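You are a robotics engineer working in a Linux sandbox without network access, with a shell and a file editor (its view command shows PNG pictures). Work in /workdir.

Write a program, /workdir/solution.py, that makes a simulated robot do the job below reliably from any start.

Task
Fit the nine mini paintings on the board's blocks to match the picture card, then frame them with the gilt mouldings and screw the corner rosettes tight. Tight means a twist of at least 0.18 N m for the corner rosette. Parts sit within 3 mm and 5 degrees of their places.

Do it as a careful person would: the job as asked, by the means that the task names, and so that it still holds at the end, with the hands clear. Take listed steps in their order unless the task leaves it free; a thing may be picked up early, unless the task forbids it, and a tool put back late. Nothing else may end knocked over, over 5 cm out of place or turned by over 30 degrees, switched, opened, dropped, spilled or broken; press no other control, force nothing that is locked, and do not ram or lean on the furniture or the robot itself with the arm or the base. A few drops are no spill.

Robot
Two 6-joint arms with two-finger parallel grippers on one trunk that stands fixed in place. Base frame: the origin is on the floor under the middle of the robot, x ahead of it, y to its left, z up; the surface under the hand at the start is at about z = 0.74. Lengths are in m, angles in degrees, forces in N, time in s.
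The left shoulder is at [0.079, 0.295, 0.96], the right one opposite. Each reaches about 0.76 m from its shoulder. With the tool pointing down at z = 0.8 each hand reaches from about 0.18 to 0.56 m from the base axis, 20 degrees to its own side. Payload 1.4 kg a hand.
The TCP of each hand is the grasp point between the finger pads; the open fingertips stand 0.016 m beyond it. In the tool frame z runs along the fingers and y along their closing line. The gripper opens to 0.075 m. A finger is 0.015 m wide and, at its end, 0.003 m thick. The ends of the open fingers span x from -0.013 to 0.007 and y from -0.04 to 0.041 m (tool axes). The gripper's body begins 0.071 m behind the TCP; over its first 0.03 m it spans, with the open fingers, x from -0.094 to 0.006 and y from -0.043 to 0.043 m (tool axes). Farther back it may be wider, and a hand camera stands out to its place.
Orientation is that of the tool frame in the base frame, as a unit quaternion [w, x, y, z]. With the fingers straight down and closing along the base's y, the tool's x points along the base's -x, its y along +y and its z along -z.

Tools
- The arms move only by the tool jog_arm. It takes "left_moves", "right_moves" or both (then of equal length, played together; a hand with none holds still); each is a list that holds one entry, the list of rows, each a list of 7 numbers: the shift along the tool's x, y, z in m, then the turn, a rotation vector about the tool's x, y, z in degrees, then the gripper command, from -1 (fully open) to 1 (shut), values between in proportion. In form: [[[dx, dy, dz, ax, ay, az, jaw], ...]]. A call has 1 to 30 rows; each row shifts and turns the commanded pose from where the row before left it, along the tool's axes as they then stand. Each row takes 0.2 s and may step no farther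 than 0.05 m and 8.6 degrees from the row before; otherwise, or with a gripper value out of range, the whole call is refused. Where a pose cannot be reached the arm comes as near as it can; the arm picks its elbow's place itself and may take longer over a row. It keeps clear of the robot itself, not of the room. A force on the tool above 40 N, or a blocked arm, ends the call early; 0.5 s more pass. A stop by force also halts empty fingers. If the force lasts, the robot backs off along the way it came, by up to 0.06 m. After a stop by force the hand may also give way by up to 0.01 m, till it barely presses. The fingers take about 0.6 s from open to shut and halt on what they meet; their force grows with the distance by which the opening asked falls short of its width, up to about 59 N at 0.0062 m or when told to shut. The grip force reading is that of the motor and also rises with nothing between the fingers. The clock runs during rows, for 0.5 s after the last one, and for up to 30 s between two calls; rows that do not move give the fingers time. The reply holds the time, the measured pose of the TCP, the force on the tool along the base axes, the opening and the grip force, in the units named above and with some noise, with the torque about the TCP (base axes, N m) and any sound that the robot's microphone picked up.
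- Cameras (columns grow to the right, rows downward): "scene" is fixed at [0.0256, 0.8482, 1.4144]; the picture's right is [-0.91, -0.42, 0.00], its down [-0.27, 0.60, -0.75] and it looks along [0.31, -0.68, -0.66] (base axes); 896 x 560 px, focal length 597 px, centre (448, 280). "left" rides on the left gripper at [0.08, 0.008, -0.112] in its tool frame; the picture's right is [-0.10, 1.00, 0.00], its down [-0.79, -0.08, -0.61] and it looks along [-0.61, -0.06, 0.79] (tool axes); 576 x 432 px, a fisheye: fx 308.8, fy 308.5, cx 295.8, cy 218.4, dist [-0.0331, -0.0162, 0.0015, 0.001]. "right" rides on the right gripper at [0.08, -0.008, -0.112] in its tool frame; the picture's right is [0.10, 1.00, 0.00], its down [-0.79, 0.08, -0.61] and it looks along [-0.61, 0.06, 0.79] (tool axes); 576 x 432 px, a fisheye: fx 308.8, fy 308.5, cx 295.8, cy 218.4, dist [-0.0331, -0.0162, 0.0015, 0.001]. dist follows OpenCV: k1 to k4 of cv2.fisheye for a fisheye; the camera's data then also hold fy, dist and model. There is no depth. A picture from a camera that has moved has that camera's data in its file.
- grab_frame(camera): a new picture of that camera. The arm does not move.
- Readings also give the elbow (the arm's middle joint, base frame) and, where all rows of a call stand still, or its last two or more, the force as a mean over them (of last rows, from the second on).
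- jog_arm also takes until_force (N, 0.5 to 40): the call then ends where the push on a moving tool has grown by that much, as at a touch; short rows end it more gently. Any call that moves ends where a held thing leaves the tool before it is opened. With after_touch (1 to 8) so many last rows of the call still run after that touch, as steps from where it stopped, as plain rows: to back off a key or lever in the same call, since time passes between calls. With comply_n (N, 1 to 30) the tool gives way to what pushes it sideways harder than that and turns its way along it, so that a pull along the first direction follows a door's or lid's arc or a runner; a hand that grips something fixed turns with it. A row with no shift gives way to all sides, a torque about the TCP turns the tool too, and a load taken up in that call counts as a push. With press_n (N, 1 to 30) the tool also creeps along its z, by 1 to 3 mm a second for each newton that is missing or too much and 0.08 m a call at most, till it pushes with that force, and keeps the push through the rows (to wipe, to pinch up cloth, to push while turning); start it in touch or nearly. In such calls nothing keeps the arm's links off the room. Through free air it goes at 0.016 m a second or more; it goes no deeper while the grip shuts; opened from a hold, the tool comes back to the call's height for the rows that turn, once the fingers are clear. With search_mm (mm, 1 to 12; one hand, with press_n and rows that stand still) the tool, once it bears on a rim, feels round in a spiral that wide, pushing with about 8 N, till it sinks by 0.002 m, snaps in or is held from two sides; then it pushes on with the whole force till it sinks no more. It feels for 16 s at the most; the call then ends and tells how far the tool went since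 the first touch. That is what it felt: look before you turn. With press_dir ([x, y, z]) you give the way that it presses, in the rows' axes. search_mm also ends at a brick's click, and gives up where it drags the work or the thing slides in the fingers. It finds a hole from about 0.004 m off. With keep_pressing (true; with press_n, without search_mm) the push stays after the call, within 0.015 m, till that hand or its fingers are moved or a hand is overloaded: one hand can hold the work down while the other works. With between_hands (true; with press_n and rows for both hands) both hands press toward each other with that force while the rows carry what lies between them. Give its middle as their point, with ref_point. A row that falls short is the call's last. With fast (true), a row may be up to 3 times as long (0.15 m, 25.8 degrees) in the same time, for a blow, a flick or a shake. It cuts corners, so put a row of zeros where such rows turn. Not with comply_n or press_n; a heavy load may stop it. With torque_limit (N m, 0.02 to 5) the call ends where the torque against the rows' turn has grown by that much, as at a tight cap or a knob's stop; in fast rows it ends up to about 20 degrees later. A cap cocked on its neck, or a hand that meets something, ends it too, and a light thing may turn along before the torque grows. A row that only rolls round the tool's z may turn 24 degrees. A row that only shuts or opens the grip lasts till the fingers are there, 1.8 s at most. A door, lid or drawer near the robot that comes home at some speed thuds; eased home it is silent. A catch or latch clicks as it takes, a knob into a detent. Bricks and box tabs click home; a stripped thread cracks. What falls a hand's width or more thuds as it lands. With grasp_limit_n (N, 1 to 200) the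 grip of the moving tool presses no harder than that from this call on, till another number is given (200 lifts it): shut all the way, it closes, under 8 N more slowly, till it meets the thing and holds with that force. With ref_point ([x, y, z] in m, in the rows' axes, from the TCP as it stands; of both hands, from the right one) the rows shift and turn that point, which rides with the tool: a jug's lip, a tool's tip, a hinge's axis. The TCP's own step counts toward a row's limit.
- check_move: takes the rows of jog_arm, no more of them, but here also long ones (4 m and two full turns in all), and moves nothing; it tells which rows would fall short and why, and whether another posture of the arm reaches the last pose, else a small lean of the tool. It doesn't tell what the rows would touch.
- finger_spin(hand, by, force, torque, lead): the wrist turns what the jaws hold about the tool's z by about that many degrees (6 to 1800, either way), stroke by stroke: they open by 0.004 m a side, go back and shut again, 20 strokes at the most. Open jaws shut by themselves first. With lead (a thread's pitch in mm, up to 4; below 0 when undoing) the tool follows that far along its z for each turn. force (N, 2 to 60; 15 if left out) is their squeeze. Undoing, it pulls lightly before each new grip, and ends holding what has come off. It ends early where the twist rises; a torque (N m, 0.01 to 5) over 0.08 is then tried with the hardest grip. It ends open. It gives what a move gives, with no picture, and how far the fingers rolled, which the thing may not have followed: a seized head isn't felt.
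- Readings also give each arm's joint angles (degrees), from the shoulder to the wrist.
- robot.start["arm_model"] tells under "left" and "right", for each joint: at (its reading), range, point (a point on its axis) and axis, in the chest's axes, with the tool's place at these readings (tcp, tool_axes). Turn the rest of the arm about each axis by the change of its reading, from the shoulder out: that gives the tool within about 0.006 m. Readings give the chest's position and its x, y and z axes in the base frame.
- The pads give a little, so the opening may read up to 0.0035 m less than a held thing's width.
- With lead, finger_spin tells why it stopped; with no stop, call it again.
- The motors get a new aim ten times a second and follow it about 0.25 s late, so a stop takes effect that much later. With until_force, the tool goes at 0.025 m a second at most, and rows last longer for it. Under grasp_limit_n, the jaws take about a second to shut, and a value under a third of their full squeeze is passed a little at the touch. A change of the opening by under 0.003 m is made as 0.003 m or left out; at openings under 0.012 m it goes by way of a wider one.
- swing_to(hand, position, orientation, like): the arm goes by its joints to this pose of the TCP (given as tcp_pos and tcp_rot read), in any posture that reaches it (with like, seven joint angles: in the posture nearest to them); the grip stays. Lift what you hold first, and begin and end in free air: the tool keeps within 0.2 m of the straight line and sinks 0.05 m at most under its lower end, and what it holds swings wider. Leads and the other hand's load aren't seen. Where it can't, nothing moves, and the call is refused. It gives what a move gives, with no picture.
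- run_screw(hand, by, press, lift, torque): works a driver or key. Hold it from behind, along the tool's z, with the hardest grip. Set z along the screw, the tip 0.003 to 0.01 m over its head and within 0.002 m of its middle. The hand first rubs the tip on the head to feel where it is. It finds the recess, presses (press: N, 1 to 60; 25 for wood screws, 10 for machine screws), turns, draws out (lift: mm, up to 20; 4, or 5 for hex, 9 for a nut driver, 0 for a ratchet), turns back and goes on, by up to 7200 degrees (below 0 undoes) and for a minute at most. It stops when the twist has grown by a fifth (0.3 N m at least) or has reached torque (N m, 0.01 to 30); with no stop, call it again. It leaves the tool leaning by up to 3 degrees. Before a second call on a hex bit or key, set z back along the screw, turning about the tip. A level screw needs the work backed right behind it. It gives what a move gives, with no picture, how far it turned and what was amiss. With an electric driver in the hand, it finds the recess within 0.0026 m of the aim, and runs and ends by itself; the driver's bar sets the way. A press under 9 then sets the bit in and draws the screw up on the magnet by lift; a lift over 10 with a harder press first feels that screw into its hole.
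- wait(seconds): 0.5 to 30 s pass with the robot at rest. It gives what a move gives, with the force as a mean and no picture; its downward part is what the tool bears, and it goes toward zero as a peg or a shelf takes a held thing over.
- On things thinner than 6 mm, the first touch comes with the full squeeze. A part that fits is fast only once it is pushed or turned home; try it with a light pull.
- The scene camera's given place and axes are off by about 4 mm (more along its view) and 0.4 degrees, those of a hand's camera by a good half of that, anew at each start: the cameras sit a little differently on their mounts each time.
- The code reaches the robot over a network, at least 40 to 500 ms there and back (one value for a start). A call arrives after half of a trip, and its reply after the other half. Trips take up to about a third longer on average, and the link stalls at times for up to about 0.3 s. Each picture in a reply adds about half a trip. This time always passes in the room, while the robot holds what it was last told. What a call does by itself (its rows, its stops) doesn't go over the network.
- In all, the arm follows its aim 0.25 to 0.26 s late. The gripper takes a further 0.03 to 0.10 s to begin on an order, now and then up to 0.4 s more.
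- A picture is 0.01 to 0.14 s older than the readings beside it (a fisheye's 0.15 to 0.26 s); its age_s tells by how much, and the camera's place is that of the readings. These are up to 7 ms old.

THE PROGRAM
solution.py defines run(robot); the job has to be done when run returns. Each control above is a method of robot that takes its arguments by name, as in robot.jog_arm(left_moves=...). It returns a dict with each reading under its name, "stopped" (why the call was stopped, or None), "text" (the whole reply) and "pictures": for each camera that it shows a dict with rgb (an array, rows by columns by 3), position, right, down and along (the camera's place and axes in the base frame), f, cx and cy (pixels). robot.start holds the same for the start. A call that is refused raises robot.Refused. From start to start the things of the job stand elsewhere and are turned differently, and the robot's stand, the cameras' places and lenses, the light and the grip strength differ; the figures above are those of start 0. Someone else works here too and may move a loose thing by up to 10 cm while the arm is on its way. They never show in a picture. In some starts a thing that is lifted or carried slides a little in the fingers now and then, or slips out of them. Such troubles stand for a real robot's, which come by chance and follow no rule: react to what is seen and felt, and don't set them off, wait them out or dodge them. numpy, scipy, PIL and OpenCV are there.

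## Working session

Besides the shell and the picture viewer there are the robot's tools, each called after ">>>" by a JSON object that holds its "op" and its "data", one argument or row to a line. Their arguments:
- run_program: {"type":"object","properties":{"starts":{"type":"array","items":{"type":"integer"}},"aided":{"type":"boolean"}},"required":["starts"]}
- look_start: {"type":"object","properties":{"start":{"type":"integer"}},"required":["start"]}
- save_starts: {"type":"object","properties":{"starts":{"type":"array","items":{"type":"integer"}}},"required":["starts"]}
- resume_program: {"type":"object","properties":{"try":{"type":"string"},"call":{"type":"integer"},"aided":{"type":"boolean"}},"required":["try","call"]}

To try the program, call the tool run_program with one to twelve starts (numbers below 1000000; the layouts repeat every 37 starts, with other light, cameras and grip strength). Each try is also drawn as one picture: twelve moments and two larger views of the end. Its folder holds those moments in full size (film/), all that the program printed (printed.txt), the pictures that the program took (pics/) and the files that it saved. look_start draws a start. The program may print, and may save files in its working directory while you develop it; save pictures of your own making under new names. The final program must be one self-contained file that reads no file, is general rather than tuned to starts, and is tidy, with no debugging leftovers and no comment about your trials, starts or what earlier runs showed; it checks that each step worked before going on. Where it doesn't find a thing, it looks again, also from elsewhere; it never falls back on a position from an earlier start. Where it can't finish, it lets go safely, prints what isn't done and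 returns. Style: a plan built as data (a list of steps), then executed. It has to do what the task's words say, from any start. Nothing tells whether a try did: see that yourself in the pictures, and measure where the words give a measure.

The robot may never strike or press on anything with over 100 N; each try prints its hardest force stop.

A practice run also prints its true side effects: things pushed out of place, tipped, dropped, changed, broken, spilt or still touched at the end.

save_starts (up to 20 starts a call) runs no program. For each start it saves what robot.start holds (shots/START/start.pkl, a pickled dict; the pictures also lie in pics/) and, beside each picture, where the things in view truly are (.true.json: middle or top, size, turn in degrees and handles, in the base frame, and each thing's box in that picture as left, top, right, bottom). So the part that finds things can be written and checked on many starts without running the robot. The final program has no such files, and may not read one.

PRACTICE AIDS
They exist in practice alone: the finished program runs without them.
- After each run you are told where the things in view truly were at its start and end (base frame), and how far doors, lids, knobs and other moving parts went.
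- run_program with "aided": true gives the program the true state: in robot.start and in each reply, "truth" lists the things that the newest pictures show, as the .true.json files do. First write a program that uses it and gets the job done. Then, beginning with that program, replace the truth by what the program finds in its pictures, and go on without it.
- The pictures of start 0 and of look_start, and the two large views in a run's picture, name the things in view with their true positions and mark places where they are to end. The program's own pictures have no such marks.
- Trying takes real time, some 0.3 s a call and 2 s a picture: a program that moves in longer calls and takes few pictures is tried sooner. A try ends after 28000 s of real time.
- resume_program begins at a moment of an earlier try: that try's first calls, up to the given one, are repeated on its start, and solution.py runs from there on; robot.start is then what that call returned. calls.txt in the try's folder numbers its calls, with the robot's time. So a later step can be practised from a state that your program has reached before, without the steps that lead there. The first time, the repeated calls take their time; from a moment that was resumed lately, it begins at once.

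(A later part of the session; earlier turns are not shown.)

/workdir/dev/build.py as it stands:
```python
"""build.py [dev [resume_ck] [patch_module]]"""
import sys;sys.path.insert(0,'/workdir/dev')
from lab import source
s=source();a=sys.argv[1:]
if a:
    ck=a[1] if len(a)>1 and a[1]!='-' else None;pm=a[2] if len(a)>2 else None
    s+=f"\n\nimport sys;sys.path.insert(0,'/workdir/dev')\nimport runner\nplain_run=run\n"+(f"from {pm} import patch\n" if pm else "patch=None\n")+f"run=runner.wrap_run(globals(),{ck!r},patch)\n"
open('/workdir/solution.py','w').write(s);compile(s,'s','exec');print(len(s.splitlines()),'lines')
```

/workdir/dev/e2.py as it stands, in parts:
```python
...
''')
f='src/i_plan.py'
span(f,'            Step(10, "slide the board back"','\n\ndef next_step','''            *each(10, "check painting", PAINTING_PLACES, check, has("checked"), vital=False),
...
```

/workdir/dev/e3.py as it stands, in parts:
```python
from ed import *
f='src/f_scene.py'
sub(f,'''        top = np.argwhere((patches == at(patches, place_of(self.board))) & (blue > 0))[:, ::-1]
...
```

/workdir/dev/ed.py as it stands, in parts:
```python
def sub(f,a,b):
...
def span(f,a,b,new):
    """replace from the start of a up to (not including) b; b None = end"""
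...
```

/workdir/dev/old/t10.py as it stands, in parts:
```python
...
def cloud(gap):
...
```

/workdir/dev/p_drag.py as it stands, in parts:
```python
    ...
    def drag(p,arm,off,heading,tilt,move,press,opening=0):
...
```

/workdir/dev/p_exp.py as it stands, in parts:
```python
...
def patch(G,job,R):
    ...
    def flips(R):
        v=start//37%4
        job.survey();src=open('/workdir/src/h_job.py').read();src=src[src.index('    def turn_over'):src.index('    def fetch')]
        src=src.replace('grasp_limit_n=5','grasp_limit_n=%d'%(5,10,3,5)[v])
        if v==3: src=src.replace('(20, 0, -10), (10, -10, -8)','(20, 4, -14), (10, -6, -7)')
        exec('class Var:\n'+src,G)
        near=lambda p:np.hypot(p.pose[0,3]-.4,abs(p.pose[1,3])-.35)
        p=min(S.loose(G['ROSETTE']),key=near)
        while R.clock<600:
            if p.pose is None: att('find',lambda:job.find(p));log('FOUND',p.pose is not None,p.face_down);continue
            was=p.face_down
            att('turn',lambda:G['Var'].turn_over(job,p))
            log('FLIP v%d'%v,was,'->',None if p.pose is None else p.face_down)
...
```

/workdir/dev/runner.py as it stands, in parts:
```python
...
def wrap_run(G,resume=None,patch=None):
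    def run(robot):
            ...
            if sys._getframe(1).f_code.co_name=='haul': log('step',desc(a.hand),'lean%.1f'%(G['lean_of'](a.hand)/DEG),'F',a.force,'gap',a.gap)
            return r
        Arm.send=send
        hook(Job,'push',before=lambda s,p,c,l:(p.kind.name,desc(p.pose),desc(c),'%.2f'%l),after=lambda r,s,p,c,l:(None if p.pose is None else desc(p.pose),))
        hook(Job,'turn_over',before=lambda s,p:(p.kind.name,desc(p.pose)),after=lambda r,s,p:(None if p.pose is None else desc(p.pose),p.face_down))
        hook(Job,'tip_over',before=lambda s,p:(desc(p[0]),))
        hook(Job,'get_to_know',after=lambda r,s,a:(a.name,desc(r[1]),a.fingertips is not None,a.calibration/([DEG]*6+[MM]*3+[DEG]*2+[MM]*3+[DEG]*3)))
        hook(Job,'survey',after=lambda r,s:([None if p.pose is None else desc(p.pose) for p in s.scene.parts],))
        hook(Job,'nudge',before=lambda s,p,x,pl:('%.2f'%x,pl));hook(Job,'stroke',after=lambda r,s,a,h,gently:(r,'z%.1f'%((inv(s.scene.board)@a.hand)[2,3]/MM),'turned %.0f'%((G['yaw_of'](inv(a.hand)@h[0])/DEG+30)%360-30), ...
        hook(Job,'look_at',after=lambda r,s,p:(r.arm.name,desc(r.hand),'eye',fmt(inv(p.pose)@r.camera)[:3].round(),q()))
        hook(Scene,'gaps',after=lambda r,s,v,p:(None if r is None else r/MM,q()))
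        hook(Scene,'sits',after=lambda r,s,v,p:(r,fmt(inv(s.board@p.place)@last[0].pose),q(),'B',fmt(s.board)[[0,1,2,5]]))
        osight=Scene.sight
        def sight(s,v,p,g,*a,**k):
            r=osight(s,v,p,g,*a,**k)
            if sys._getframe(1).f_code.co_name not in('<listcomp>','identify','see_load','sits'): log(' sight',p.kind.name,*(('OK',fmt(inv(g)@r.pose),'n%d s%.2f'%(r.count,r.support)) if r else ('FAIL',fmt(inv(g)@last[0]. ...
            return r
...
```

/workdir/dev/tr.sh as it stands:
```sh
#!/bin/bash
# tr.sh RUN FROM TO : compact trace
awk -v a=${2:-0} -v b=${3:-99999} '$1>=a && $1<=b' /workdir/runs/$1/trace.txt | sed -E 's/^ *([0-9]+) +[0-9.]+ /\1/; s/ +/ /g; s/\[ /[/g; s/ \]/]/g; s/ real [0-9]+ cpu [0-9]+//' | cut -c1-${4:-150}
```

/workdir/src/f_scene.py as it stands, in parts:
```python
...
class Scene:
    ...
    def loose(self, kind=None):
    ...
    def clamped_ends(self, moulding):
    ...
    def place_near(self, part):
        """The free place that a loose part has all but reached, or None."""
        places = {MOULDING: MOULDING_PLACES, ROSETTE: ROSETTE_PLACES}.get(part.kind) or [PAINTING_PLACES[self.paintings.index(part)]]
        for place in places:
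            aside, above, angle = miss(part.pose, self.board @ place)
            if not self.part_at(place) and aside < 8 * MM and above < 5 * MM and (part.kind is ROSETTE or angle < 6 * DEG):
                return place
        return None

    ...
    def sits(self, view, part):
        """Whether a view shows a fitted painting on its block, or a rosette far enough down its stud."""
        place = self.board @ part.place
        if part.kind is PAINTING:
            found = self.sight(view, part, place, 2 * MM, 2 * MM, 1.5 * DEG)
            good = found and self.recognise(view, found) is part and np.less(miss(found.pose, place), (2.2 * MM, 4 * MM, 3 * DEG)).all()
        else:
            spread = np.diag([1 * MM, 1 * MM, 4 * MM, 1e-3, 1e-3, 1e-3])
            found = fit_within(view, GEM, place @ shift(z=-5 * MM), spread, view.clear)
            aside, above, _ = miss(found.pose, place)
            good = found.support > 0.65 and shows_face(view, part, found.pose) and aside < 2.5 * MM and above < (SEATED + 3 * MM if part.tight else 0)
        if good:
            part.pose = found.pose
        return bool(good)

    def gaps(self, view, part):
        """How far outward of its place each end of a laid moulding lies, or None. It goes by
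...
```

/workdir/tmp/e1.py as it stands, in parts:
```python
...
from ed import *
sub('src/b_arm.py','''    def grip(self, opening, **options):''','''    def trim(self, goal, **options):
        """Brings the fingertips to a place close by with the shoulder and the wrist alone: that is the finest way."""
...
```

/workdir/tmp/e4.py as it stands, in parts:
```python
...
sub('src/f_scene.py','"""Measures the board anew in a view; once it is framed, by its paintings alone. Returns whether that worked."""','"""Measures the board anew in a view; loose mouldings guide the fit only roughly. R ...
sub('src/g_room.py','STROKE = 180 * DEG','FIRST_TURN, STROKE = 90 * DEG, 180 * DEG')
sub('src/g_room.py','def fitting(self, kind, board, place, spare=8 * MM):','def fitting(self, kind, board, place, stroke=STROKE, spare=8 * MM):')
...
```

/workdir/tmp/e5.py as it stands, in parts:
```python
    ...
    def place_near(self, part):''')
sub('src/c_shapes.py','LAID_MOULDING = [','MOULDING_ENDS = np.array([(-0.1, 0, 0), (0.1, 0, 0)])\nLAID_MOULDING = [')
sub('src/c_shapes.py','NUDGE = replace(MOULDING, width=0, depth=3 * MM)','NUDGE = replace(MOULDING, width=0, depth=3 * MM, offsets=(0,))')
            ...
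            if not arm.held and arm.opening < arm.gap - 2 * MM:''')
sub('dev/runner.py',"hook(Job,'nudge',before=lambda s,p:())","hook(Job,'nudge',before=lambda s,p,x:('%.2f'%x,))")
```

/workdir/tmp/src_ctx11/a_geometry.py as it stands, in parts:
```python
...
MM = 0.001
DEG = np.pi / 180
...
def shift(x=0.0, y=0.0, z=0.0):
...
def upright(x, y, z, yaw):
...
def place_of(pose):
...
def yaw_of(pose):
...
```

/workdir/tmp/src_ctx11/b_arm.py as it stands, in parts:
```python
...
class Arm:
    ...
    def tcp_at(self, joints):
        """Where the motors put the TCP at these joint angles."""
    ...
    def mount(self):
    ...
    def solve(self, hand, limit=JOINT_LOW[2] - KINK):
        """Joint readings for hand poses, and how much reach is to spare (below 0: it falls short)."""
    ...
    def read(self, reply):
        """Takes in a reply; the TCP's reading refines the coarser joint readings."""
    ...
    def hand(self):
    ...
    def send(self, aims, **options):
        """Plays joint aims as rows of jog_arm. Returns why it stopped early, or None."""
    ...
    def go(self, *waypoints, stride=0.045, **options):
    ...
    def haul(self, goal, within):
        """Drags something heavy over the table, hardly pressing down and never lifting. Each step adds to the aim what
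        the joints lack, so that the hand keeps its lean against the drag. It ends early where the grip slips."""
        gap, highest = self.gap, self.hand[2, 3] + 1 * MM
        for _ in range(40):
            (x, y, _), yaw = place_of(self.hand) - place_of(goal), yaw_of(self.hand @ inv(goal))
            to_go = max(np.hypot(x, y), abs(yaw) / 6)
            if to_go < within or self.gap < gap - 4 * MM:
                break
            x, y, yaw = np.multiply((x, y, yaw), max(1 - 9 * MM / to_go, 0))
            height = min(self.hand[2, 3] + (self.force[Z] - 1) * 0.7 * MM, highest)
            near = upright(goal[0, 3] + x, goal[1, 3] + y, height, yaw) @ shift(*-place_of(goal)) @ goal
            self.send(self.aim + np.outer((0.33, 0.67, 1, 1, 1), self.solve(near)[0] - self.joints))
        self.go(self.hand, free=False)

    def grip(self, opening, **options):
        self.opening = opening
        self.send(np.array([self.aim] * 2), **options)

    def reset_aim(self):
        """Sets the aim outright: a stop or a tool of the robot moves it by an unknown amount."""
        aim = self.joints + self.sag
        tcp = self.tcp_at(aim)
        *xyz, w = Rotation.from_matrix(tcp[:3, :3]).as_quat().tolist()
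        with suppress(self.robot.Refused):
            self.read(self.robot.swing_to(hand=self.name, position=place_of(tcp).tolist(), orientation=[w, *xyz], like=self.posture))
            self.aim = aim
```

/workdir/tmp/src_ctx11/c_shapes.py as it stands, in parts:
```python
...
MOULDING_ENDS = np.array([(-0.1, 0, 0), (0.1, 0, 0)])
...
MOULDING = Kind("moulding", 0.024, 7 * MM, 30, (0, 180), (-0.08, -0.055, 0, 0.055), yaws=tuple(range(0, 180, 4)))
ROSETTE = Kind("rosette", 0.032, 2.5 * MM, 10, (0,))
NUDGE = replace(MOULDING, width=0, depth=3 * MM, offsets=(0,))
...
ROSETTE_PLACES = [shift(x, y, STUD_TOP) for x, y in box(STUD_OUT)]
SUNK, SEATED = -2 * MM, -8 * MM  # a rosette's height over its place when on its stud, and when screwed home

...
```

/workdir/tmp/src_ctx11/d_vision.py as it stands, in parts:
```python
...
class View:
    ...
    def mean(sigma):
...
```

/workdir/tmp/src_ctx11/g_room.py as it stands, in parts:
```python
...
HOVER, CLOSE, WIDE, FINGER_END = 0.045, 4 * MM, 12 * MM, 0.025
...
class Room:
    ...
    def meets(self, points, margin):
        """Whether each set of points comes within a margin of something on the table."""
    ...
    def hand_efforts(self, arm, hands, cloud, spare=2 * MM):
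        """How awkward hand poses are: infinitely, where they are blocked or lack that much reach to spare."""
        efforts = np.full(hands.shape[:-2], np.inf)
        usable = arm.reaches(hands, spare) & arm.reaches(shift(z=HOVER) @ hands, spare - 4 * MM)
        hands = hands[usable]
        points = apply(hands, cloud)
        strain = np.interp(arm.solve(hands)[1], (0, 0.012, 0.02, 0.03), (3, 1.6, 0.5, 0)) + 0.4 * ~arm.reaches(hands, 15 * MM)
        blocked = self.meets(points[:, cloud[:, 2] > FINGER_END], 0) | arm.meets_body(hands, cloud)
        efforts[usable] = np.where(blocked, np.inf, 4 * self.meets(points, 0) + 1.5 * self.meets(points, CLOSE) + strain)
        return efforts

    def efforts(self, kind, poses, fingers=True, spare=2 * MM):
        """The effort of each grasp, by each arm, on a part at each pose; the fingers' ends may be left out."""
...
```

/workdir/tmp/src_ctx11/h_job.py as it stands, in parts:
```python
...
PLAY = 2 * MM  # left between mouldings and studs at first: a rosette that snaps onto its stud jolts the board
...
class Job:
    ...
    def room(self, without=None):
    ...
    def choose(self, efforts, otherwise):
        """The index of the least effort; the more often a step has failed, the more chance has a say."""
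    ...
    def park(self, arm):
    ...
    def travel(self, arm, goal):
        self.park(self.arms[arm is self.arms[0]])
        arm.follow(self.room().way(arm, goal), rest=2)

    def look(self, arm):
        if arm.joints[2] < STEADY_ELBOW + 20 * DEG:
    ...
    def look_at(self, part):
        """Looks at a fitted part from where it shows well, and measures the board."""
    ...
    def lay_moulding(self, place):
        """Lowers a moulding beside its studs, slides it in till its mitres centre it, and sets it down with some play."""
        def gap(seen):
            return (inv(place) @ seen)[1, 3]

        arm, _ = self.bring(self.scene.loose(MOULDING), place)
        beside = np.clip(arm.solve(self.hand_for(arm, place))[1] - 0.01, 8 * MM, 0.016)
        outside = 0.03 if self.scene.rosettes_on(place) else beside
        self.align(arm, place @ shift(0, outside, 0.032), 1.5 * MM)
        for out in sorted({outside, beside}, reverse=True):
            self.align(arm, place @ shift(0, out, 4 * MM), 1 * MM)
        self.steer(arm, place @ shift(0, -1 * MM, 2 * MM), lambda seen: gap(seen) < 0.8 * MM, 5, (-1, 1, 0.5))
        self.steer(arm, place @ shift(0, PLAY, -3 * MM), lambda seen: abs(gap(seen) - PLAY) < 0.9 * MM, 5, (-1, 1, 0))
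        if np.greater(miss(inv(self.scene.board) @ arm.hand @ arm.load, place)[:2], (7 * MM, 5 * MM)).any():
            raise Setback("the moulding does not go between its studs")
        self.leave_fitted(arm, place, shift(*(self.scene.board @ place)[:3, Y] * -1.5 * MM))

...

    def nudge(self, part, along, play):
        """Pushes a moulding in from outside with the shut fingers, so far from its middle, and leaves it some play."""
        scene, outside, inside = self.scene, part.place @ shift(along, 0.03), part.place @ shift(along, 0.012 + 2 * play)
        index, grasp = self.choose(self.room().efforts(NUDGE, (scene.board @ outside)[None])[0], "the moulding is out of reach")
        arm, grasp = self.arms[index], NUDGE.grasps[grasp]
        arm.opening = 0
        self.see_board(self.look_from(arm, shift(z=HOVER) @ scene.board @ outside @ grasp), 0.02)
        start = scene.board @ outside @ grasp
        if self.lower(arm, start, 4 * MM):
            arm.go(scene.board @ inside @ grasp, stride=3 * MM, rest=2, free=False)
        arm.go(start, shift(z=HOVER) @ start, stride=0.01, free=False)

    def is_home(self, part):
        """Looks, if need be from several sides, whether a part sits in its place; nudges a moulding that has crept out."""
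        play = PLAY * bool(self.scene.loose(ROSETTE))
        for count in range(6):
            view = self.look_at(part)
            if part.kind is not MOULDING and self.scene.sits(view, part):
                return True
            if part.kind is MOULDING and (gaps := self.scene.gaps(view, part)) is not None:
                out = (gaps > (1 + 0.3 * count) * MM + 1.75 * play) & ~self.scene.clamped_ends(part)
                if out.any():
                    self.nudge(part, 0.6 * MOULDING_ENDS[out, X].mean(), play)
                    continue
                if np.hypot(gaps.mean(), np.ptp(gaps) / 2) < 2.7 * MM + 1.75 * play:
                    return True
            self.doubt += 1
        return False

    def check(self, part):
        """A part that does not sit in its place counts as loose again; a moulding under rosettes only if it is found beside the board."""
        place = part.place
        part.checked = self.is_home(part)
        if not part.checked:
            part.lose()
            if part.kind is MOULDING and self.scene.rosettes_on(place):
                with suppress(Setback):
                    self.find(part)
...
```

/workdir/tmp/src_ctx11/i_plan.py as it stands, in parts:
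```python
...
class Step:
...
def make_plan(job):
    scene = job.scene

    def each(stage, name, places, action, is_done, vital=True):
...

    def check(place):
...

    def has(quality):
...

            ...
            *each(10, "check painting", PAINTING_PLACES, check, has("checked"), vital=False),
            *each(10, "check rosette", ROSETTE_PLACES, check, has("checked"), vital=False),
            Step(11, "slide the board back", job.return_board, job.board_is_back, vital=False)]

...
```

```bash
cd /workdir && python - <<'E'
import sys;sys.path.insert(0,'dev')
from ed import *
# rosette presence only
sub('src/f_scene.py','aside < 2.5 * MM and above < (SEATED + 3 * MM if part.tight else 0)','aside < 2.5 * MM and above < 2 * MM')
sub('src/f_scene.py','a fitted painting on its block, or a rosette far enough down its stud.','a fitted painting on its block, or a rosette on its stud.')
sub('src/f_scene.py','and aside < 8 * MM and above < 5 * MM','and aside < 0.014 and above < 5 * MM')
sub('src/c_shapes.py',"SUNK, SEATED = -2 * MM, -8 * MM  # a rosette's height over its place when on its stud, and when screwed home","SUNK = -2 * MM  # a rosette's height over its place once it has slipped onto its stud")
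sub('src/i_plan.py','''            *each(10, "check rosette", ROSETTE_PLACES, check, has("checked"), vital=False),\n''','')
# aim drift
span('src/b_arm.py','    def reset_aim(self):',None,'''    def reset_aim(self):
        """Sets the aim outright to where the arm is: many small steps, or a stop, shift it by an unknown amount."""
        aim = self.joints
        tcp = self.tcp_at(aim)
        *xyz, w = Rotation.from_matrix(tcp[:3, :3]).as_quat().tolist()
        with suppress(self.robot.Refused):
            self.read(self.robot.swing_to(hand=self.name, position=place_of(tcp).tolist(), orientation=[w, *xyz], like=self.posture))
            self.aim, self.sag = aim, np.zeros(6)
''')
sub('src/h_job.py','''        self.park(self.arms[arm is self.arms[0]])
''','''        self.park(self.arms[arm is self.arms[0]])
        if abs(arm.sag).max() > 1 * DEG:
            arm.reset_aim()
''')
sub('src/h_job.py','(7 * MM, 5 * MM)).any()','(0.012, 5 * MM)).any()')
# haul
span('src/b_arm.py','        """Drags something heavy','    def grip(self','''        """Drags something heavy over the table, hardly pressing down and never lifting. Each further step adds to the aim what
        the joints lack, so that the hand keeps its lean against the drag. It ends early where the grip slips or the load sticks."""
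        gap, highest = self.gap, self.hand[2, 3] + 1 * MM
        for count in range(40):
            (x, y, _), yaw = place_of(self.hand) - place_of(goal), yaw_of(self.hand @ inv(goal))
            to_go = max(np.hypot(x, y), abs(yaw) / 6)
            if to_go < within or self.gap < gap - 4 * MM or self.hand[2, 3] > highest + 3 * MM or norm(self.force) > 20:
                break
            x, y, yaw = np.multiply((x, y, yaw), max(1 - 9 * MM / to_go, 0))
            height = min(self.hand[2, 3] + (self.force[Z] - 1) * 0.7 * MM, highest)
            near = upright(goal[0, 3] + x, goal[1, 3] + y, height, yaw) @ shift(*-place_of(goal)) @ goal
            if count == 0:
                self.go(shift(z=-2 * MM) @ near, stride=3 * MM, rest=2, free=False)
            else:
                self.send(self.aim + np.outer((0.33, 0.67, 1, 1, 1), self.solve(near)[0] - self.joints))
        self.go(self.hand, free=False)

''')
# blind nudge
span('src/h_job.py','    def nudge(self','        index, grasp = self.choose(self.room().efforts(NUDGE','''    def nudge(self, part, along, play, run_up=0.03):
        """Pushes a moulding in from outside with the shut fingers, so far from its middle, and leaves it some play."""
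        scene, outside, inside = self.scene, part.place @ shift(along, run_up), part.place @ shift(along, 0.012 + 2 * play)
''')
span('src/h_job.py','    def is_home(self','    def check(self','''    def is_home(self, part):
        """Looks, if need be from several sides, whether a part sits in its place. A moulding that has crept out
        is nudged back, and from farther off if its edge is not to be seen near its place."""
        play = PLAY * bool(self.scene.loose(ROSETTE))
        for count in range(7):
            view = self.look_at(part)
            if part.kind is not MOULDING:
                if self.scene.sits(view, part):
                    return True
            elif (gaps := self.scene.gaps(view, part)) is not None:
                out = (gaps > (1 + 0.3 * count) * MM + 1.75 * play) & ~self.scene.clamped_ends(part)
                if out.any():
                    self.nudge(part, 0.6 * MOULDING_ENDS[out, X].mean(), play)
                    continue
                if np.hypot(gaps.mean(), np.ptp(gaps) / 2) < 2.7 * MM + 1.75 * play:
                    return True
            elif count == 1 and not self.scene.clamped_ends(part).any():
                self.nudge(part, 0, play, 0.045)
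            self.doubt += 1
        return False

''')
# camera over the platform
sub('src/g_room.py','''        blocked = self.meets(points[:, cloud[:, 2] > FINGER_END], 0)''','''        x, y, _ = place_of(hands @ arm.mount()).T
        strain += 2 * ((x < 0.16) & (abs(y) < 0.46))  # the robot's platform hides the fingers' work from the camera
        blocked = self.meets(points[:, cloud[:, 2] > FINGER_END], 0)''')
sub('dev/runner.py',"before=lambda s,p,x,pl:('%.2f'%x,pl)","before=lambda s,p,x,pl,r=.03:('%.2f'%x,pl,r)")
E
grep -n "SEATED" src/*.py; ls runs/045_start31/ck | sort -n | tr '\n' ' '; echo 4 > dev/N; echo -n "" > dev/SKIP; python dev/build.py dev /workdir/runs/045_start31/ck/713.pkl p_one
```

```text
maps.npz 74.pkl 124.pkl 147.pkl 177.pkl 237.pkl 264.pkl 283.pkl 307.pkl 334.pkl 405.pkl 438.pkl 503.pkl 550.pkl 593.pkl 638.pkl 709.pkl 711.pkl 713.pkl 726.pkl 732.pkl 738.pkl 740.pkl 746.pkl 759.pkl 762.pkl 768.pkl 774.pkl 781.pkl 787.pkl 793.pkl 819.pkl 825.pkl 832.pkl 834.pkl 840.pkl 846.pkl 899.pkl 902.pkl 935.pkl 938.pkl 941.pkl 943.pkl 946.pkl 996.pkl 999.pkl 1001.pkl 1031.pkl 1034.pkl 1104.pkl 1107.pkl 1117.pkl 1126.pkl 1136.pkl 1279.pkl 1281.pkl 1283.pkl 1285.pkl 1288.pkl 1394.pkl 1396.pkl 1398.pkl 1400.pkl 1403.pkl 1507.pkl 1510.pkl 1512.pkl 1514.pkl 1517.pkl 1649.pkl 1651.pkl 1654.pkl 1656.pkl 1659.pkl 1662.pkl 1665.pkl 1669.pkl 1672.pkl 1674.pkl 1676.pkl 1678.pkl 1680.pkl 1682.pkl 1684.pkl 1686.pkl 1688.pkl 1692.pkl 1731.pkl 1734.pkl 1735.pkl 2087 lines
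```

>>> {"op": "resume_program", "data": {
  "try": "runs/045_start31",
  "call": 713,
  "aided": true
}}

```text
start 31: the program ran to its end; ended at 1309 s after 66 calls; force stops 0; side effects: none; picture: runs/047_start31/film.png
truly, at the start (base frame, m): mounting board middle [0.52, 0.091, 0.757], turned -88.0 degrees; mini painting middle [0.358, 0.27, 0.746], turned -104.0 degrees; mini painting middle [0.552, 0.393, 0.746], turned 8.0 degrees; mini painting middle [0.678, 0.34, 0.746], turned -23.0 degrees; mini painting middle [0.478, 0.539, 0.746], turned 128.0 degrees; mini painting middle [0.336, 0.467, 0.746], turned 52.0 degrees; mini painting middle [0.432, 0.284, 0.746], turned -87.0 degrees; mini painting middle [0.351, 0.372, 0.746], turned 87.0 degrees; mini painting middle [0.659, 0.503, 0.746], turned -75.0 degrees; mini painting middle [0.462, 0.386, 0.746], turned 6.0 degrees; gilt moulding middle [0.492, -0.098, 0.747], turned 178.0 degrees; gilt moulding middle [0.519, -0.163, 0.747], turned 175.0 degrees; gilt moulding middle [0.445, -0.218, 0.747], turned 0.0 degrees; gilt moulding middle [0.531, -0.268, 0.747], turned -1.0 degrees; corner rosette middle [0.528, -0.36, 0.746], turned 102.0 degrees; corner rosette middle [0.651, -0.377, 0.746], turned 61.0 degrees
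truly, at the end (base frame, m): mounting board middle [0.402, 0.022, 0.757], turned -90.0 degrees; mini painting middle [0.468, 0.088, 0.762], turned -89.0 degrees; mini painting middle [0.468, 0.023, 0.762], turned -89.0 degrees; mini painting middle [0.468, -0.043, 0.762], turned -91.0 degrees; mini painting middle [0.401, 0.088, 0.762], turned -90.0 degrees; mini painting middle [0.402, 0.023, 0.762], turned -90.0 degrees; mini painting middle [0.402, -0.043, 0.762], turned -90.0 degrees; mini painting middle [0.335, 0.088, 0.762], turned -91.0 degrees; mini painting middle [0.336, 0.022, 0.762], turned -90.0 degrees; mini painting middle [0.336, -0.044, 0.762], turned -89.0 degrees; gilt moulding middle [0.402, 0.137, 0.759], turned 180.0 degrees; gilt moulding middle [0.285, 0.021, 0.759], turned -90.0 degrees; gilt moulding middle [0.402, -0.097, 0.759], turned 2.0 degrees; gilt moulding middle [0.517, 0.022, 0.759], turned 90.0 degrees; corner rosette middle [0.528, -0.36, 0.746], turned 102.0 degrees; corner rosette middle [0.651, -0.377, 0.746], turned 61.0 degrees
dev stop
```

```bash
cd /workdir && dev/tr.sh 047_start31 0 9999 150 | grep -v "see_work\|touch" | head -40
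```

```text
713 ===== check moulding 3
716 look_at right (0.404 -0.127 0.879 h90 t20) eye [-9. 150. 223.] n927 s0.84
716 gaps None n32 s0.47
718 look_at right (0.400 -0.124 0.878 h90 t20) eye [-4. 148. 222.] n899 s0.81
718 gaps None n32 s0.47
718 nudge 0.00 0.002 0.045
723 lower [2.1 0.6 2.3 0.1 -0. -0.1] True
728 look_at right (0.404 -0.090 0.883 h75 t5) eye [15. 83. 254.] n995 s0.87
728 gaps [6.9 0.3] n67 s0.99
728 nudge -0.06 0.002 0.03
731 lower [0.4 -0. 1.3 0. 0. 0.1] True
735 look_at right (0.409 -0.086 0.830 h60 t5) eye [31. 71. 200.] n866 s0.86
735 gaps [1.7 -0.4] n65 s0.97
735 ===== check moulding 4
737 look_at right (0.258 0.019 0.881 h0 t20) eye [-9. 147. 225.] n973 s0.87
737 gaps [2.8 0.5] n68 s1.00
737 ===== start rosette 2
737 take right rosette 10 from (0.439 -0.363 0.742 h0 t10) to (0.286 0.137 0.776 h45 t10) final e0.0
739 sight rosette OK [0.5 -0.2 0.9 -0. -0.4 -0.] n64 s1.00
744 sight rosette OK [0.1 0.1 1.3 0.1 -0.3 0.] n63 s0.98
746 lower [-1.1 -0.6 1. -0. 0.3 -0.] True
749 grasp gap 0.0307
751 see_load [-0.1 -2.4] p9.6 s0.96
769 is_fast True Fz -4.8 z-3.1
775 sits True [0.5 0.1 -3.2 -0. 0. -0.] n32 s1.00 B [401.9 21.2 739.6 0.]
775 ===== check moulding 1
779 look_at right (0.490 0.016 0.875 h15 t20) eye [43. -141. 217.] n457 s0.89
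779 gaps [-0.1 0.3] n76 s1.00
779 STOPPED
779 END pics 16
```

```bash
cd /workdir
python dev/build.py dev; rm -rf runs/03[0-6]_*/pics runs/04[01]_*/pics
```

```text
2087 lines
```

>>> {"op": "run_program", "data": {
  "starts": [43,64,33,34,35,36,54,55],
  "aided": true
}}

```text
start 43: the program ran to its end; ended at 621 s after 413 calls; force stops 0; side effects: nine canvas2 is still touched; picture: runs/048_start43/film.png
truly, at the start (base frame, m): mounting board middle [0.428, 0.094, 0.757], turned -17.0 degrees; mini painting middle [0.423, 0.527, 0.746], turned -89.0 degrees; mini painting middle [0.215, 0.188, 0.746], turned 92.0 degrees; mini painting middle [0.628, 0.414, 0.746], turned 73.0 degrees; mini painting middle [0.49, 0.431, 0.746], turned 122.0 degrees; mini painting middle [0.315, 0.507, 0.746], turned -173.0 degrees; mini painting middle [0.268, 0.302, 0.746], turned 151.0 degrees; mini painting middle [0.367, 0.378, 0.746], turned -3.0 degrees; mini painting middle [0.537, 0.326, 0.746], turned -141.0 degrees; mini painting middle [0.362, 0.306, 0.746], turned 5.0 degrees; gilt moulding middle [0.352, -0.1, 0.747], turned -1.0 degrees; gilt moulding middle [0.401, -0.152, 0.747], turned -178.0 degrees; gilt moulding middle [0.38, -0.202, 0.747], turned -180.0 degrees; gilt moulding middle [0.408, -0.251, 0.747], turned -4.0 degrees; corner rosette middle [0.27, -0.319, 0.746], turned -41.0 degrees; corner rosette middle [0.57, -0.305, 0.746], turned 79.0 degrees
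truly, at the end (base frame, m): mounting board middle [0.401, 0.024, 0.757], turned -1.0 degrees; mini painting middle [0.467, 0.089, 0.762], turned -91.0 degrees; mini painting middle [0.467, 0.024, 0.762], turned -91.0 degrees; mini painting middle [0.205, 0.472, 0.978], turned 45.0 degrees; mini painting middle [0.49, 0.431, 0.746], turned 122.0 degrees; mini painting middle [0.315, 0.507, 0.746], turned -173.0 degrees; mini painting middle [0.367, 0.378, 0.746], turned -3.0 degrees; mini painting middle [0.537, 0.326, 0.746], turned -141.0 degrees; mini painting middle [0.361, 0.252, 0.746], turned 1.0 degrees; gilt moulding middle [0.317, -0.384, 0.747], turned 55.0 degrees; gilt moulding middle [0.401, -0.152, 0.747], turned -178.0 degrees; gilt moulding middle [0.38, -0.202, 0.747], turned -180.0 degrees; gilt moulding middle [0.408, -0.251, 0.747], turned -4.0 degrees; corner rosette middle [0.27, -0.319, 0.746], turned -41.0 degrees; corner rosette middle [0.57, -0.305, 0.746], turned 79.0 degrees; corner rosette middle [0.226, -0.251, 0.746], turned 57.0 degrees
fit painting 3: the painting does not go onto its block
recover: the spot on the table is not free
recover: the spot on the table is not free
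recover: the spot on the table is not free
recover: the spot on the table is not free
recover: the spot on the table is not free
Not done: find lost parts; fit painting 3; fit painting 4; fit painting 5; fit painting 6; fit painting 7; fit painting 8; fit painting 9; lay moulding 1; lay moulding 2; lay moulding 3; lay moulding 4; check moulding 1; check moulding 2; check moulding 3; check moulding 4; start rosette 1; start rosette 2; start rosette 3; start rosette 4; tighten rosette 1; tighten rosette 2; tighten rosette 3; tighten rosette 4; check painting 1; check painting 2; check painting 3; check painting 4; check painting 5; check painting 6; check painting 7; check painting 8; check painting 9; slide the board back

start 64: the program ran to its end; ended at 2836 s after 1640 calls; force stops 0; side effects: none; picture: runs/048_start64/film.png
truly, at the start (base frame, m): mounting board middle [0.563, 0.078, 0.757], turned -96.0 degrees; mini painting middle [0.652, 0.366, 0.746], turned -34.0 degrees; mini painting middle [0.338, 0.08, 0.746], turned 155.0 degrees; mini painting middle [0.441, 0.479, 0.746], turned -124.0 degrees; mini painting middle [0.539, 0.546, 0.746], turned -84.0 degrees; mini painting middle [0.345, 0.47, 0.746], turned 33.0 degrees; mini painting middle [0.557, 0.456, 0.746], turned -113.0 degrees; mini painting middle [0.621, 0.264, 0.746], turned 99.0 degrees; mini painting middle [0.408, 0.27, 0.746], turned -118.0 degrees; mini painting middle [0.502, 0.323, 0.746], turned -16.0 degrees; gilt moulding middle [0.493, -0.119, 0.747], turned 6.0 degrees; gilt moulding middle [0.487, -0.2, 0.747], turned -174.0 degrees; gilt moulding middle [0.447, -0.258, 0.747], turned 179.0 degrees; gilt moulding middle [0.49, -0.335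, 0.747], turned -3.0 degrees; corner rosette middle [0.362, -0.415, 0.746], turned 169.0 degrees; corner rosette middle [0.519, -0.416, 0.746], turned 79.0 degrees
truly, at the end (base frame, m): mounting board middle [0.541, 0.069, 0.757], turned -88.0 degrees; mini painting middle [0.604, 0.137, 0.762], turned -88.0 degrees; mini painting middle [0.607, 0.071, 0.762], turned -88.0 degrees; mini painting middle [0.609, 0.005, 0.762], turned -88.0 degrees; mini painting middle [0.539, 0.135, 0.762], turned -88.0 degrees; mini painting middle [0.541, 0.07, 0.762], turned -88.0 degrees; mini painting middle [0.543, 0.003, 0.762], turned -88.0 degrees; mini painting middle [0.473, 0.133, 0.762], turned -88.0 degrees; mini painting middle [0.475, 0.067, 0.762], turned -88.0 degrees; mini painting middle [0.477, 0.001, 0.762], turned -88.0 degrees; gilt moulding middle [0.546, -0.045, 0.759], turned 2.0 degrees; gilt moulding middle [0.427, 0.065, 0.759], turned -88.0 degrees; gilt moulding middle [0.537, 0.184, 0.759], turned -178.0 degrees; gilt moulding middle [0.656, 0.074, 0.759], turned 92.0 degrees; corner rosette middle [0.43, -0.05, 0.772], turned -169.0 degrees; corner rosette middle [0.652, 0.188, 0.772], turned 130.0 degrees
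Done.

start 33: the program ran to its end; ended at 3488 s after 1899 calls; force stops 0; side effects: none; picture: runs/048_start33/film.png
truly, at the start (base frame, m): mounting board middle [0.396, -0.036, 0.757], turned 179.0 degrees; mini painting middle [0.382, 0.29, 0.746], turned 82.0 degrees; mini painting middle [0.372, 0.399, 0.746], turned -178.0 degrees; mini painting middle [0.309, 0.32, 0.746], turned -9.0 degrees; mini painting middle [0.599, 0.326, 0.746], turned 134.0 degrees; mini painting middle [0.542, 0.142, 0.746], turned -160.0 degrees; mini painting middle [0.579, 0.482, 0.746], turned 102.0 degrees; mini painting middle [0.309, 0.208, 0.746], turned 167.0 degrees; mini painting middle [0.478, 0.281, 0.746], turned -109.0 degrees; mini painting middle [0.508, 0.364, 0.746], turned 101.0 degrees; gilt moulding middle [0.616, -0.163, 0.747], turned -87.0 degrees; gilt moulding middle [0.431, -0.199, 0.747], turned -177.0 degrees; gilt moulding middle [0.422, -0.25, 0.747], turned 179.0 degrees; gilt moulding middle [0.416, -0.336, 0.747], turned -16.0 degrees; corner rosette middle [0.269, -0.199, 0.746], turned 84.0 degrees; corner rosette middle [0.44, -0.47, 0.746], turned 144.0 degrees
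truly, at the end (base frame, m): mounting board middle [0.386, -0.012, 0.757], turned 175.0 degrees; mini painting middle [0.457, 0.049, 0.762], turned -94.0 degrees; mini painting middle [0.452, -0.017, 0.762], turned -95.0 degrees; mini painting middle [0.447, -0.083, 0.762], turned -94.0 degrees; mini painting middle [0.391, 0.054, 0.762], turned -95.0 degrees; mini painting middle [0.386, -0.012, 0.762], turned -95.0 degrees; mini painting middle [0.381, -0.077, 0.762], turned -94.0 degrees; mini painting middle [0.325, 0.059, 0.762], turned -95.0 degrees; mini painting middle [0.32, -0.006, 0.762], turned -95.0 degrees; mini painting middle [0.315, -0.072, 0.762], turned -95.0 degrees; gilt moulding middle [0.377, -0.126, 0.759], turned -5.0 degrees; gilt moulding middle [0.271, -0.003, 0.759], turned -95.0 degrees; gilt moulding middle [0.394, 0.103, 0.759], turned 175.0 degrees; gilt moulding middle [0.5, -0.021, 0.759], turned 85.0 degrees; corner rosette middle [0.509, 0.094, 0.772], turned 143.0 degrees; corner rosette middle [0.28, 0.112, 0.772], turned -180.0 degrees
fit painting 6: the painting is not where it was
lay moulding 3: stopped in row 5 (right hand): the held thing left the tool; the commanded pose is now the measured one
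check moulding 4: the moulding does not sit in its place
Done.

start 34: the program ran to its end; ended at 2374 s after 1448 calls; force stops 0; side effects: nine side1 is still touched; picture: runs/048_start34/film.png
truly, at the start (base frame, m): mounting board middle [0.35, -0.031, 0.757], turned -90.0 degrees; mini painting middle [0.533, 0.079, 0.746], turned -16.0 degrees; mini painting middle [0.331, 0.181, 0.746], turned -1.0 degrees; mini painting middle [0.473, 0.235, 0.746], turned 83.0 degrees; mini painting middle [0.578, 0.322, 0.746], turned 88.0 degrees; mini painting middle [0.267, 0.448, 0.746], turned 125.0 degrees; mini painting middle [0.425, 0.331, 0.746], turned -65.0 degrees; mini painting middle [0.293, 0.351, 0.746], turned 15.0 degrees; mini painting middle [0.554, 0.176, 0.746], turned -17.0 degrees; mini painting middle [0.225, 0.267, 0.746], turned 180.0 degrees; gilt moulding middle [0.364, -0.193, 0.747], turned 2.0 degrees; gilt moulding middle [0.344, -0.241, 0.747], turned -179.0 degrees; gilt moulding middle [0.388, -0.291, 0.747], turned 176.0 degrees; gilt moulding middle [0.372, -0.449, 0.747], turned -65.0 degrees; corner rosette middle [0.247, -0.427, 0.746], turned -92.0 degrees; corner rosette middle [0.615, -0.44, 0.746], turned -2.0 degrees
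truly, at the end (base frame, m): mounting board middle [0.468, -0.621, 0.825], turned -69.0 degrees; mini painting middle [0.509, -0.54, 0.85], turned -69.0 degrees; mini painting middle [0.53, -0.596, 0.821], turned -69.0 degrees; mini painting middle [0.551, -0.651, 0.792], turned -69.0 degrees; mini painting middle [0.449, -0.567, 0.858], turned -69.0 degrees; mini painting middle [0.47, -0.623, 0.829], turned -69.0 degrees; mini painting middle [0.491, -0.678, 0.801], turned -69.0 degrees; mini painting middle [0.39, -0.594, 0.867], turned -69.0 degrees; mini painting middle [0.411, -0.65, 0.838], turned -69.0 degrees; mini painting middle [0.432, -0.705, 0.809], turned -69.0 degrees; gilt moulding middle [0.581, -0.734, 0.747], turned 34.0 degrees; gilt moulding middle [0.235, -0.507, 0.948], turned 136.0 degrees; gilt moulding middle [0.432, -0.525, 0.877], turned -156.0 degrees; gilt moulding middle [0.573, -0.574, 0.812], turned 111.0 degrees; corner rosette middle [0.332, -0.577, 0.904], turned -86.0 degrees; corner rosette middle [0.407, -0.772, 0.809], turned -31.0 degrees
check moulding 4: the moulding does not sit in its place
check moulding 4: the moulding does not sit in its place
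lay moulding 4: the board is not where it was
recover: the spot on the table is not free
recover: the spot on the table is not free
recover: the spot on the table is not free
recover: the spot on the table is not free
recover: the spot on the table is not free
Not done: find lost parts; lay moulding 4; check moulding 4; tighten rosette 3; tighten rosette 4; check painting 1; check painting 2; check painting 3; check painting 4; check painting 5; check painting 6; check painting 7; check painting 8; check painting 9; slide the board back

start 35: the program ran to its end; ended at 3128 s after 1659 calls; force stops 0; side effects: none; picture: runs/048_start35/film.png
truly, at the start (base frame, m): mounting board middle [0.45, -0.064, 0.757], turned -93.0 degrees; mini painting middle [0.629, 0.375, 0.746], turned 138.0 degrees; mini painting middle [0.355, 0.207, 0.746], turned 168.0 degrees; mini painting middle [0.433, 0.326, 0.746], turned -164.0 degrees; mini painting middle [0.567, 0.276, 0.746], turned -39.0 degrees; mini painting middle [0.542, 0.382, 0.746], turned 151.0 degrees; mini painting middle [0.485, 0.14, 0.746], turned -34.0 degrees; mini painting middle [0.319, 0.329, 0.746], turned 59.0 degrees; mini painting middle [0.593, 0.194, 0.746], turned -10.0 degrees; mini painting middle [0.279, 0.174, 0.746], turned 87.0 degrees; gilt moulding middle [0.384, -0.243, 0.747], turned 2.0 degrees; gilt moulding middle [0.48, -0.301, 0.747], turned 175.0 degrees; gilt moulding middle [0.43, -0.352, 0.747], turned -180.0 degrees; gilt moulding middle [0.536, -0.564, 0.747], turned -16.0 degrees; corner rosette middle [0.633, -0.423, 0.746], turned 16.0 degrees; corner rosette middle [0.508, -0.407, 0.746], turned -60.0 degrees
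truly, at the end (base frame, m): mounting board middle [0.44, -0.057, 0.757], turned -94.0 degrees; mini painting middle [0.51, 0.006, 0.762], turned -93.0 degrees; mini painting middle [0.506, -0.06, 0.762], turned -92.0 degrees; mini painting middle [0.502, -0.126, 0.762], turned -94.0 degrees; mini painting middle [0.444, 0.009, 0.762], turned -93.0 degrees; mini painting middle [0.441, -0.056, 0.762], turned -93.0 degrees; mini painting middle [0.436, -0.122, 0.762], turned -94.0 degrees; mini painting middle [0.378, 0.013, 0.762], turned -93.0 degrees; mini painting middle [0.374, -0.053, 0.762], turned -94.0 degrees; mini painting middle [0.37, -0.118, 0.762], turned -94.0 degrees; gilt moulding middle [0.433, -0.171, 0.759], turned -4.0 degrees; gilt moulding middle [0.326, -0.05, 0.759], turned -94.0 degrees; gilt moulding middle [0.447, 0.058, 0.759], turned 176.0 degrees; gilt moulding middle [0.555, -0.064, 0.759], turned 87.0 degrees; corner rosette middle [0.548, -0.178, 0.772], turned 65.0 degrees; corner rosette middle [0.318, -0.164, 0.772], turned -35.0 degrees
fit painting 4: stopped in row 6 (left hand): the held thing left the tool; the commanded pose is now the measured one
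lay moulding 3: stopped in row 8 (right hand): the held thing left the tool; the commanded pose is now the measured one
clear the board: the moulding is not where it was
clear the board: the moulding is not where it was
clear the board: the moulding is not where it was
clear the board: the moulding is not where it was
clear the board: the moulding is not where it was
clear the board: the moulding is not where it was
Done.

start 36: the program ran to its end; ended at 2914 s after 1510 calls; force stops 0; side effects: none; picture: runs/048_start36/film.png
truly, at the start (base frame, m): mounting board middle [0.435, 0.028, 0.757], turned -93.0 degrees; mini painting middle [0.465, 0.458, 0.746], turned -100.0 degrees; mini painting middle [0.554, 0.449, 0.746], turned -33.0 degrees; mini painting middle [0.535, 0.343, 0.746], turned 106.0 degrees; mini painting middle [0.339, 0.235, 0.746], turned 36.0 degrees; mini painting middle [0.267, 0.449, 0.746], turned -107.0 degrees; mini painting middle [0.425, 0.275, 0.746], turned -127.0 degrees; mini painting middle [0.304, 0.338, 0.746], turned -149.0 degrees; mini painting middle [0.618, 0.229, 0.746], turned -69.0 degrees; mini painting middle [0.357, 0.469, 0.746], turned -121.0 degrees; gilt moulding middle [0.43, -0.14, 0.747], turned 0.0 degrees; gilt moulding middle [0.488, -0.196, 0.747], turned 177.0 degrees; gilt moulding middle [0.43, -0.252, 0.747], turned -180.0 degrees; gilt moulding middle [0.351, -0.403, 0.747], turned -62.0 degrees; corner rosette middle [0.262, -0.119, 0.746], turned -51.0 degrees; corner rosette middle [0.573, -0.321, 0.746], turned -85.0 degrees
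truly, at the end (base frame, m): mounting board middle [0.403, 0.021, 0.757], turned -91.0 degrees; mini painting middle [0.471, 0.086, 0.762], turned -92.0 degrees; mini painting middle [0.469, 0.019, 0.762], turned -91.0 degrees; mini painting middle [0.467, -0.046, 0.762], turned -92.0 degrees; mini painting middle [0.404, 0.087, 0.762], turned -92.0 degrees; mini painting middle [0.403, 0.022, 0.762], turned -91.0 degrees; mini painting middle [0.401, -0.044, 0.762], turned -92.0 degrees; mini painting middle [0.339, 0.089, 0.762], turned -91.0 degrees; mini painting middle [0.337, 0.023, 0.762], turned -91.0 degrees; mini painting middle [0.335, -0.043, 0.762], turned -91.0 degrees; gilt moulding middle [0.518, 0.019, 0.759], turned 88.0 degrees; gilt moulding middle [0.288, 0.025, 0.759], turned -91.0 degrees; gilt moulding middle [0.406, 0.137, 0.759], turned 179.0 degrees; gilt moulding middle [0.4, -0.093, 0.759], turned -1.0 degrees; corner rosette middle [0.521, 0.134, 0.772], turned -128.0 degrees; corner rosette middle [0.285, -0.091, 0.772], turned 166.0 degrees
fit painting 7: stopped in row 12 (left hand): the held thing left the tool; the commanded pose is now the measured one
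Done.

start 54: the program ran to its end; ended at 2408 s after 1517 calls; force stops 0; side effects: none; picture: runs/048_start54/film.png
truly, at the start (base frame, m): mounting board middle [0.404, 0.089, 0.757], turned -82.0 degrees; mini painting middle [0.364, 0.453, 0.746], turned -60.0 degrees; mini painting middle [0.287, 0.275, 0.746], turned 2.0 degrees; mini painting middle [0.543, 0.517, 0.746], turned -165.0 degrees; mini painting middle [0.447, 0.585, 0.746], turned 136.0 degrees; mini painting middle [0.281, 0.52, 0.746], turned 4.0 degrees; mini painting middle [0.479, 0.366, 0.746], turned -1.0 degrees; mini painting middle [0.282, 0.378, 0.746], turned 13.0 degrees; mini painting middle [0.597, 0.257, 0.746], turned -95.0 degrees; mini painting middle [0.404, 0.298, 0.746], turned -163.0 degrees; gilt moulding middle [0.43, -0.09, 0.747], turned 0.0 degrees; gilt moulding middle [0.626, 0.046, 0.747], turned 89.0 degrees; gilt moulding middle [0.393, -0.189, 0.747], turned -180.0 degrees; gilt moulding middle [0.468, -0.3, 0.747], turned -1.0 degrees; corner rosette middle [0.363, -0.137, 0.746], turned 117.0 degrees; corner rosette middle [0.589, -0.164, 0.746], turned -120.0 degrees
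truly, at the end (base frame, m): mounting board middle [0.394, 0.021, 0.757], turned -93.0 degrees; mini painting middle [0.464, 0.083, 0.762], turned -94.0 degrees; mini painting middle [0.46, 0.017, 0.762], turned -93.0 degrees; mini painting middle [0.456, -0.049, 0.762], turned -93.0 degrees; mini painting middle [0.398, 0.087, 0.762], turned -94.0 degrees; mini painting middle [0.394, 0.021, 0.762], turned -92.0 degrees; mini painting middle [0.39, -0.045, 0.762], turned -94.0 degrees; mini painting middle [0.332, 0.09, 0.762], turned -93.0 degrees; mini painting middle [0.328, 0.025, 0.762], turned -93.0 degrees; mini painting middle [0.325, -0.041, 0.762], turned -93.0 degrees; gilt moulding middle [0.279, 0.027, 0.759], turned -93.0 degrees; gilt moulding middle [0.509, 0.015, 0.759], turned 87.0 degrees; gilt moulding middle [0.401, 0.135, 0.759], turned 177.0 degrees; gilt moulding middle [0.388, -0.094, 0.759], turned -3.0 degrees; corner rosette middle [0.285, 0.142, 0.772], turned 59.0 degrees; corner rosette middle [0.502, -0.1, 0.778], turned -150.0 degrees
lay moulding 1: the moulding is not where it was
lay moulding 1: the fingers met something
Not done: bring the board within reach; check moulding 1; check moulding 2; check moulding 3; check moulding 4; tighten rosette 4; check painting 1; check painting 2; check painting 3; check painting 4; check painting 5; check painting 6; check painting 7; check painting 8; check painting 9; slide the board back

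start 55: the program ran to its end; ended at 3051 s after 1729 calls; force stops 0; side effects: none; picture: runs/048_start55/film.png
truly, at the start (base frame, m): mounting board middle [0.465, -0.005, 0.757], turned -101.0 degrees; mini painting middle [0.477, 0.361, 0.746], turned 8.0 degrees; mini painting middle [0.306, 0.188, 0.746], turned -91.0 degrees; mini painting middle [0.722, 0.335, 0.746], turned -96.0 degrees; mini painting middle [0.562, 0.326, 0.746], turned -143.0 degrees; mini painting middle [0.368, 0.367, 0.746], turned -92.0 degrees; mini painting middle [0.437, 0.283, 0.746], turned 77.0 degrees; mini painting middle [0.317, 0.283, 0.746], turned 78.0 degrees; mini painting middle [0.504, 0.211, 0.746], turned -178.0 degrees; mini painting middle [0.3, 0.456, 0.746], turned -152.0 degrees; gilt moulding middle [0.453, -0.201, 0.747], turned 0.0 degrees; gilt moulding middle [0.408, -0.287, 0.747], turned 175.0 degrees; gilt moulding middle [0.259, -0.049, 0.747], turned -95.0 degrees; gilt moulding middle [0.591, -0.378, 0.747], turned -85.0 degrees; corner rosette middle [0.275, -0.359, 0.746], turned 8.0 degrees; corner rosette middle [0.316, -0.411, 0.746], turned -4.0 degrees
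truly, at the end (base frame, m): mounting board middle [0.453, -0.002, 0.757], turned -95.0 degrees; mini painting middle [0.523, 0.059, 0.762], turned -95.0 degrees; mini painting middle [0.518, -0.007, 0.762], turned -95.0 degrees; mini painting middle [0.513, -0.072, 0.762], turned -95.0 degrees; mini painting middle [0.458, 0.064, 0.762], turned -93.0 degrees; mini painting middle [0.453, -0.002, 0.762], turned -94.0 degrees; mini painting middle [0.447, -0.068, 0.762], turned -94.0 degrees; mini painting middle [0.392, 0.069, 0.762], turned -94.0 degrees; mini painting middle [0.387, 0.004, 0.762], turned -96.0 degrees; mini painting middle [0.381, -0.062, 0.762], turned -94.0 degrees; gilt moulding middle [0.444, -0.116, 0.759], turned -5.0 degrees; gilt moulding middle [0.463, 0.112, 0.759], turned 175.0 degrees; gilt moulding middle [0.568, -0.011, 0.759], turned 85.0 degrees; gilt moulding middle [0.339, 0.008, 0.759], turned -95.0 degrees; corner rosette middle [0.558, -0.125, 0.772], turned 33.0 degrees; corner rosette middle [0.576, 0.104, 0.772], turned 60.0 degrees
fit painting 3: the painting lies out of this grasp's reach
fit painting 8: the painting does not go onto its block
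fit painting 3: the fingers did not close on the part
fit painting 8: the painting is not where it was
Done.
```

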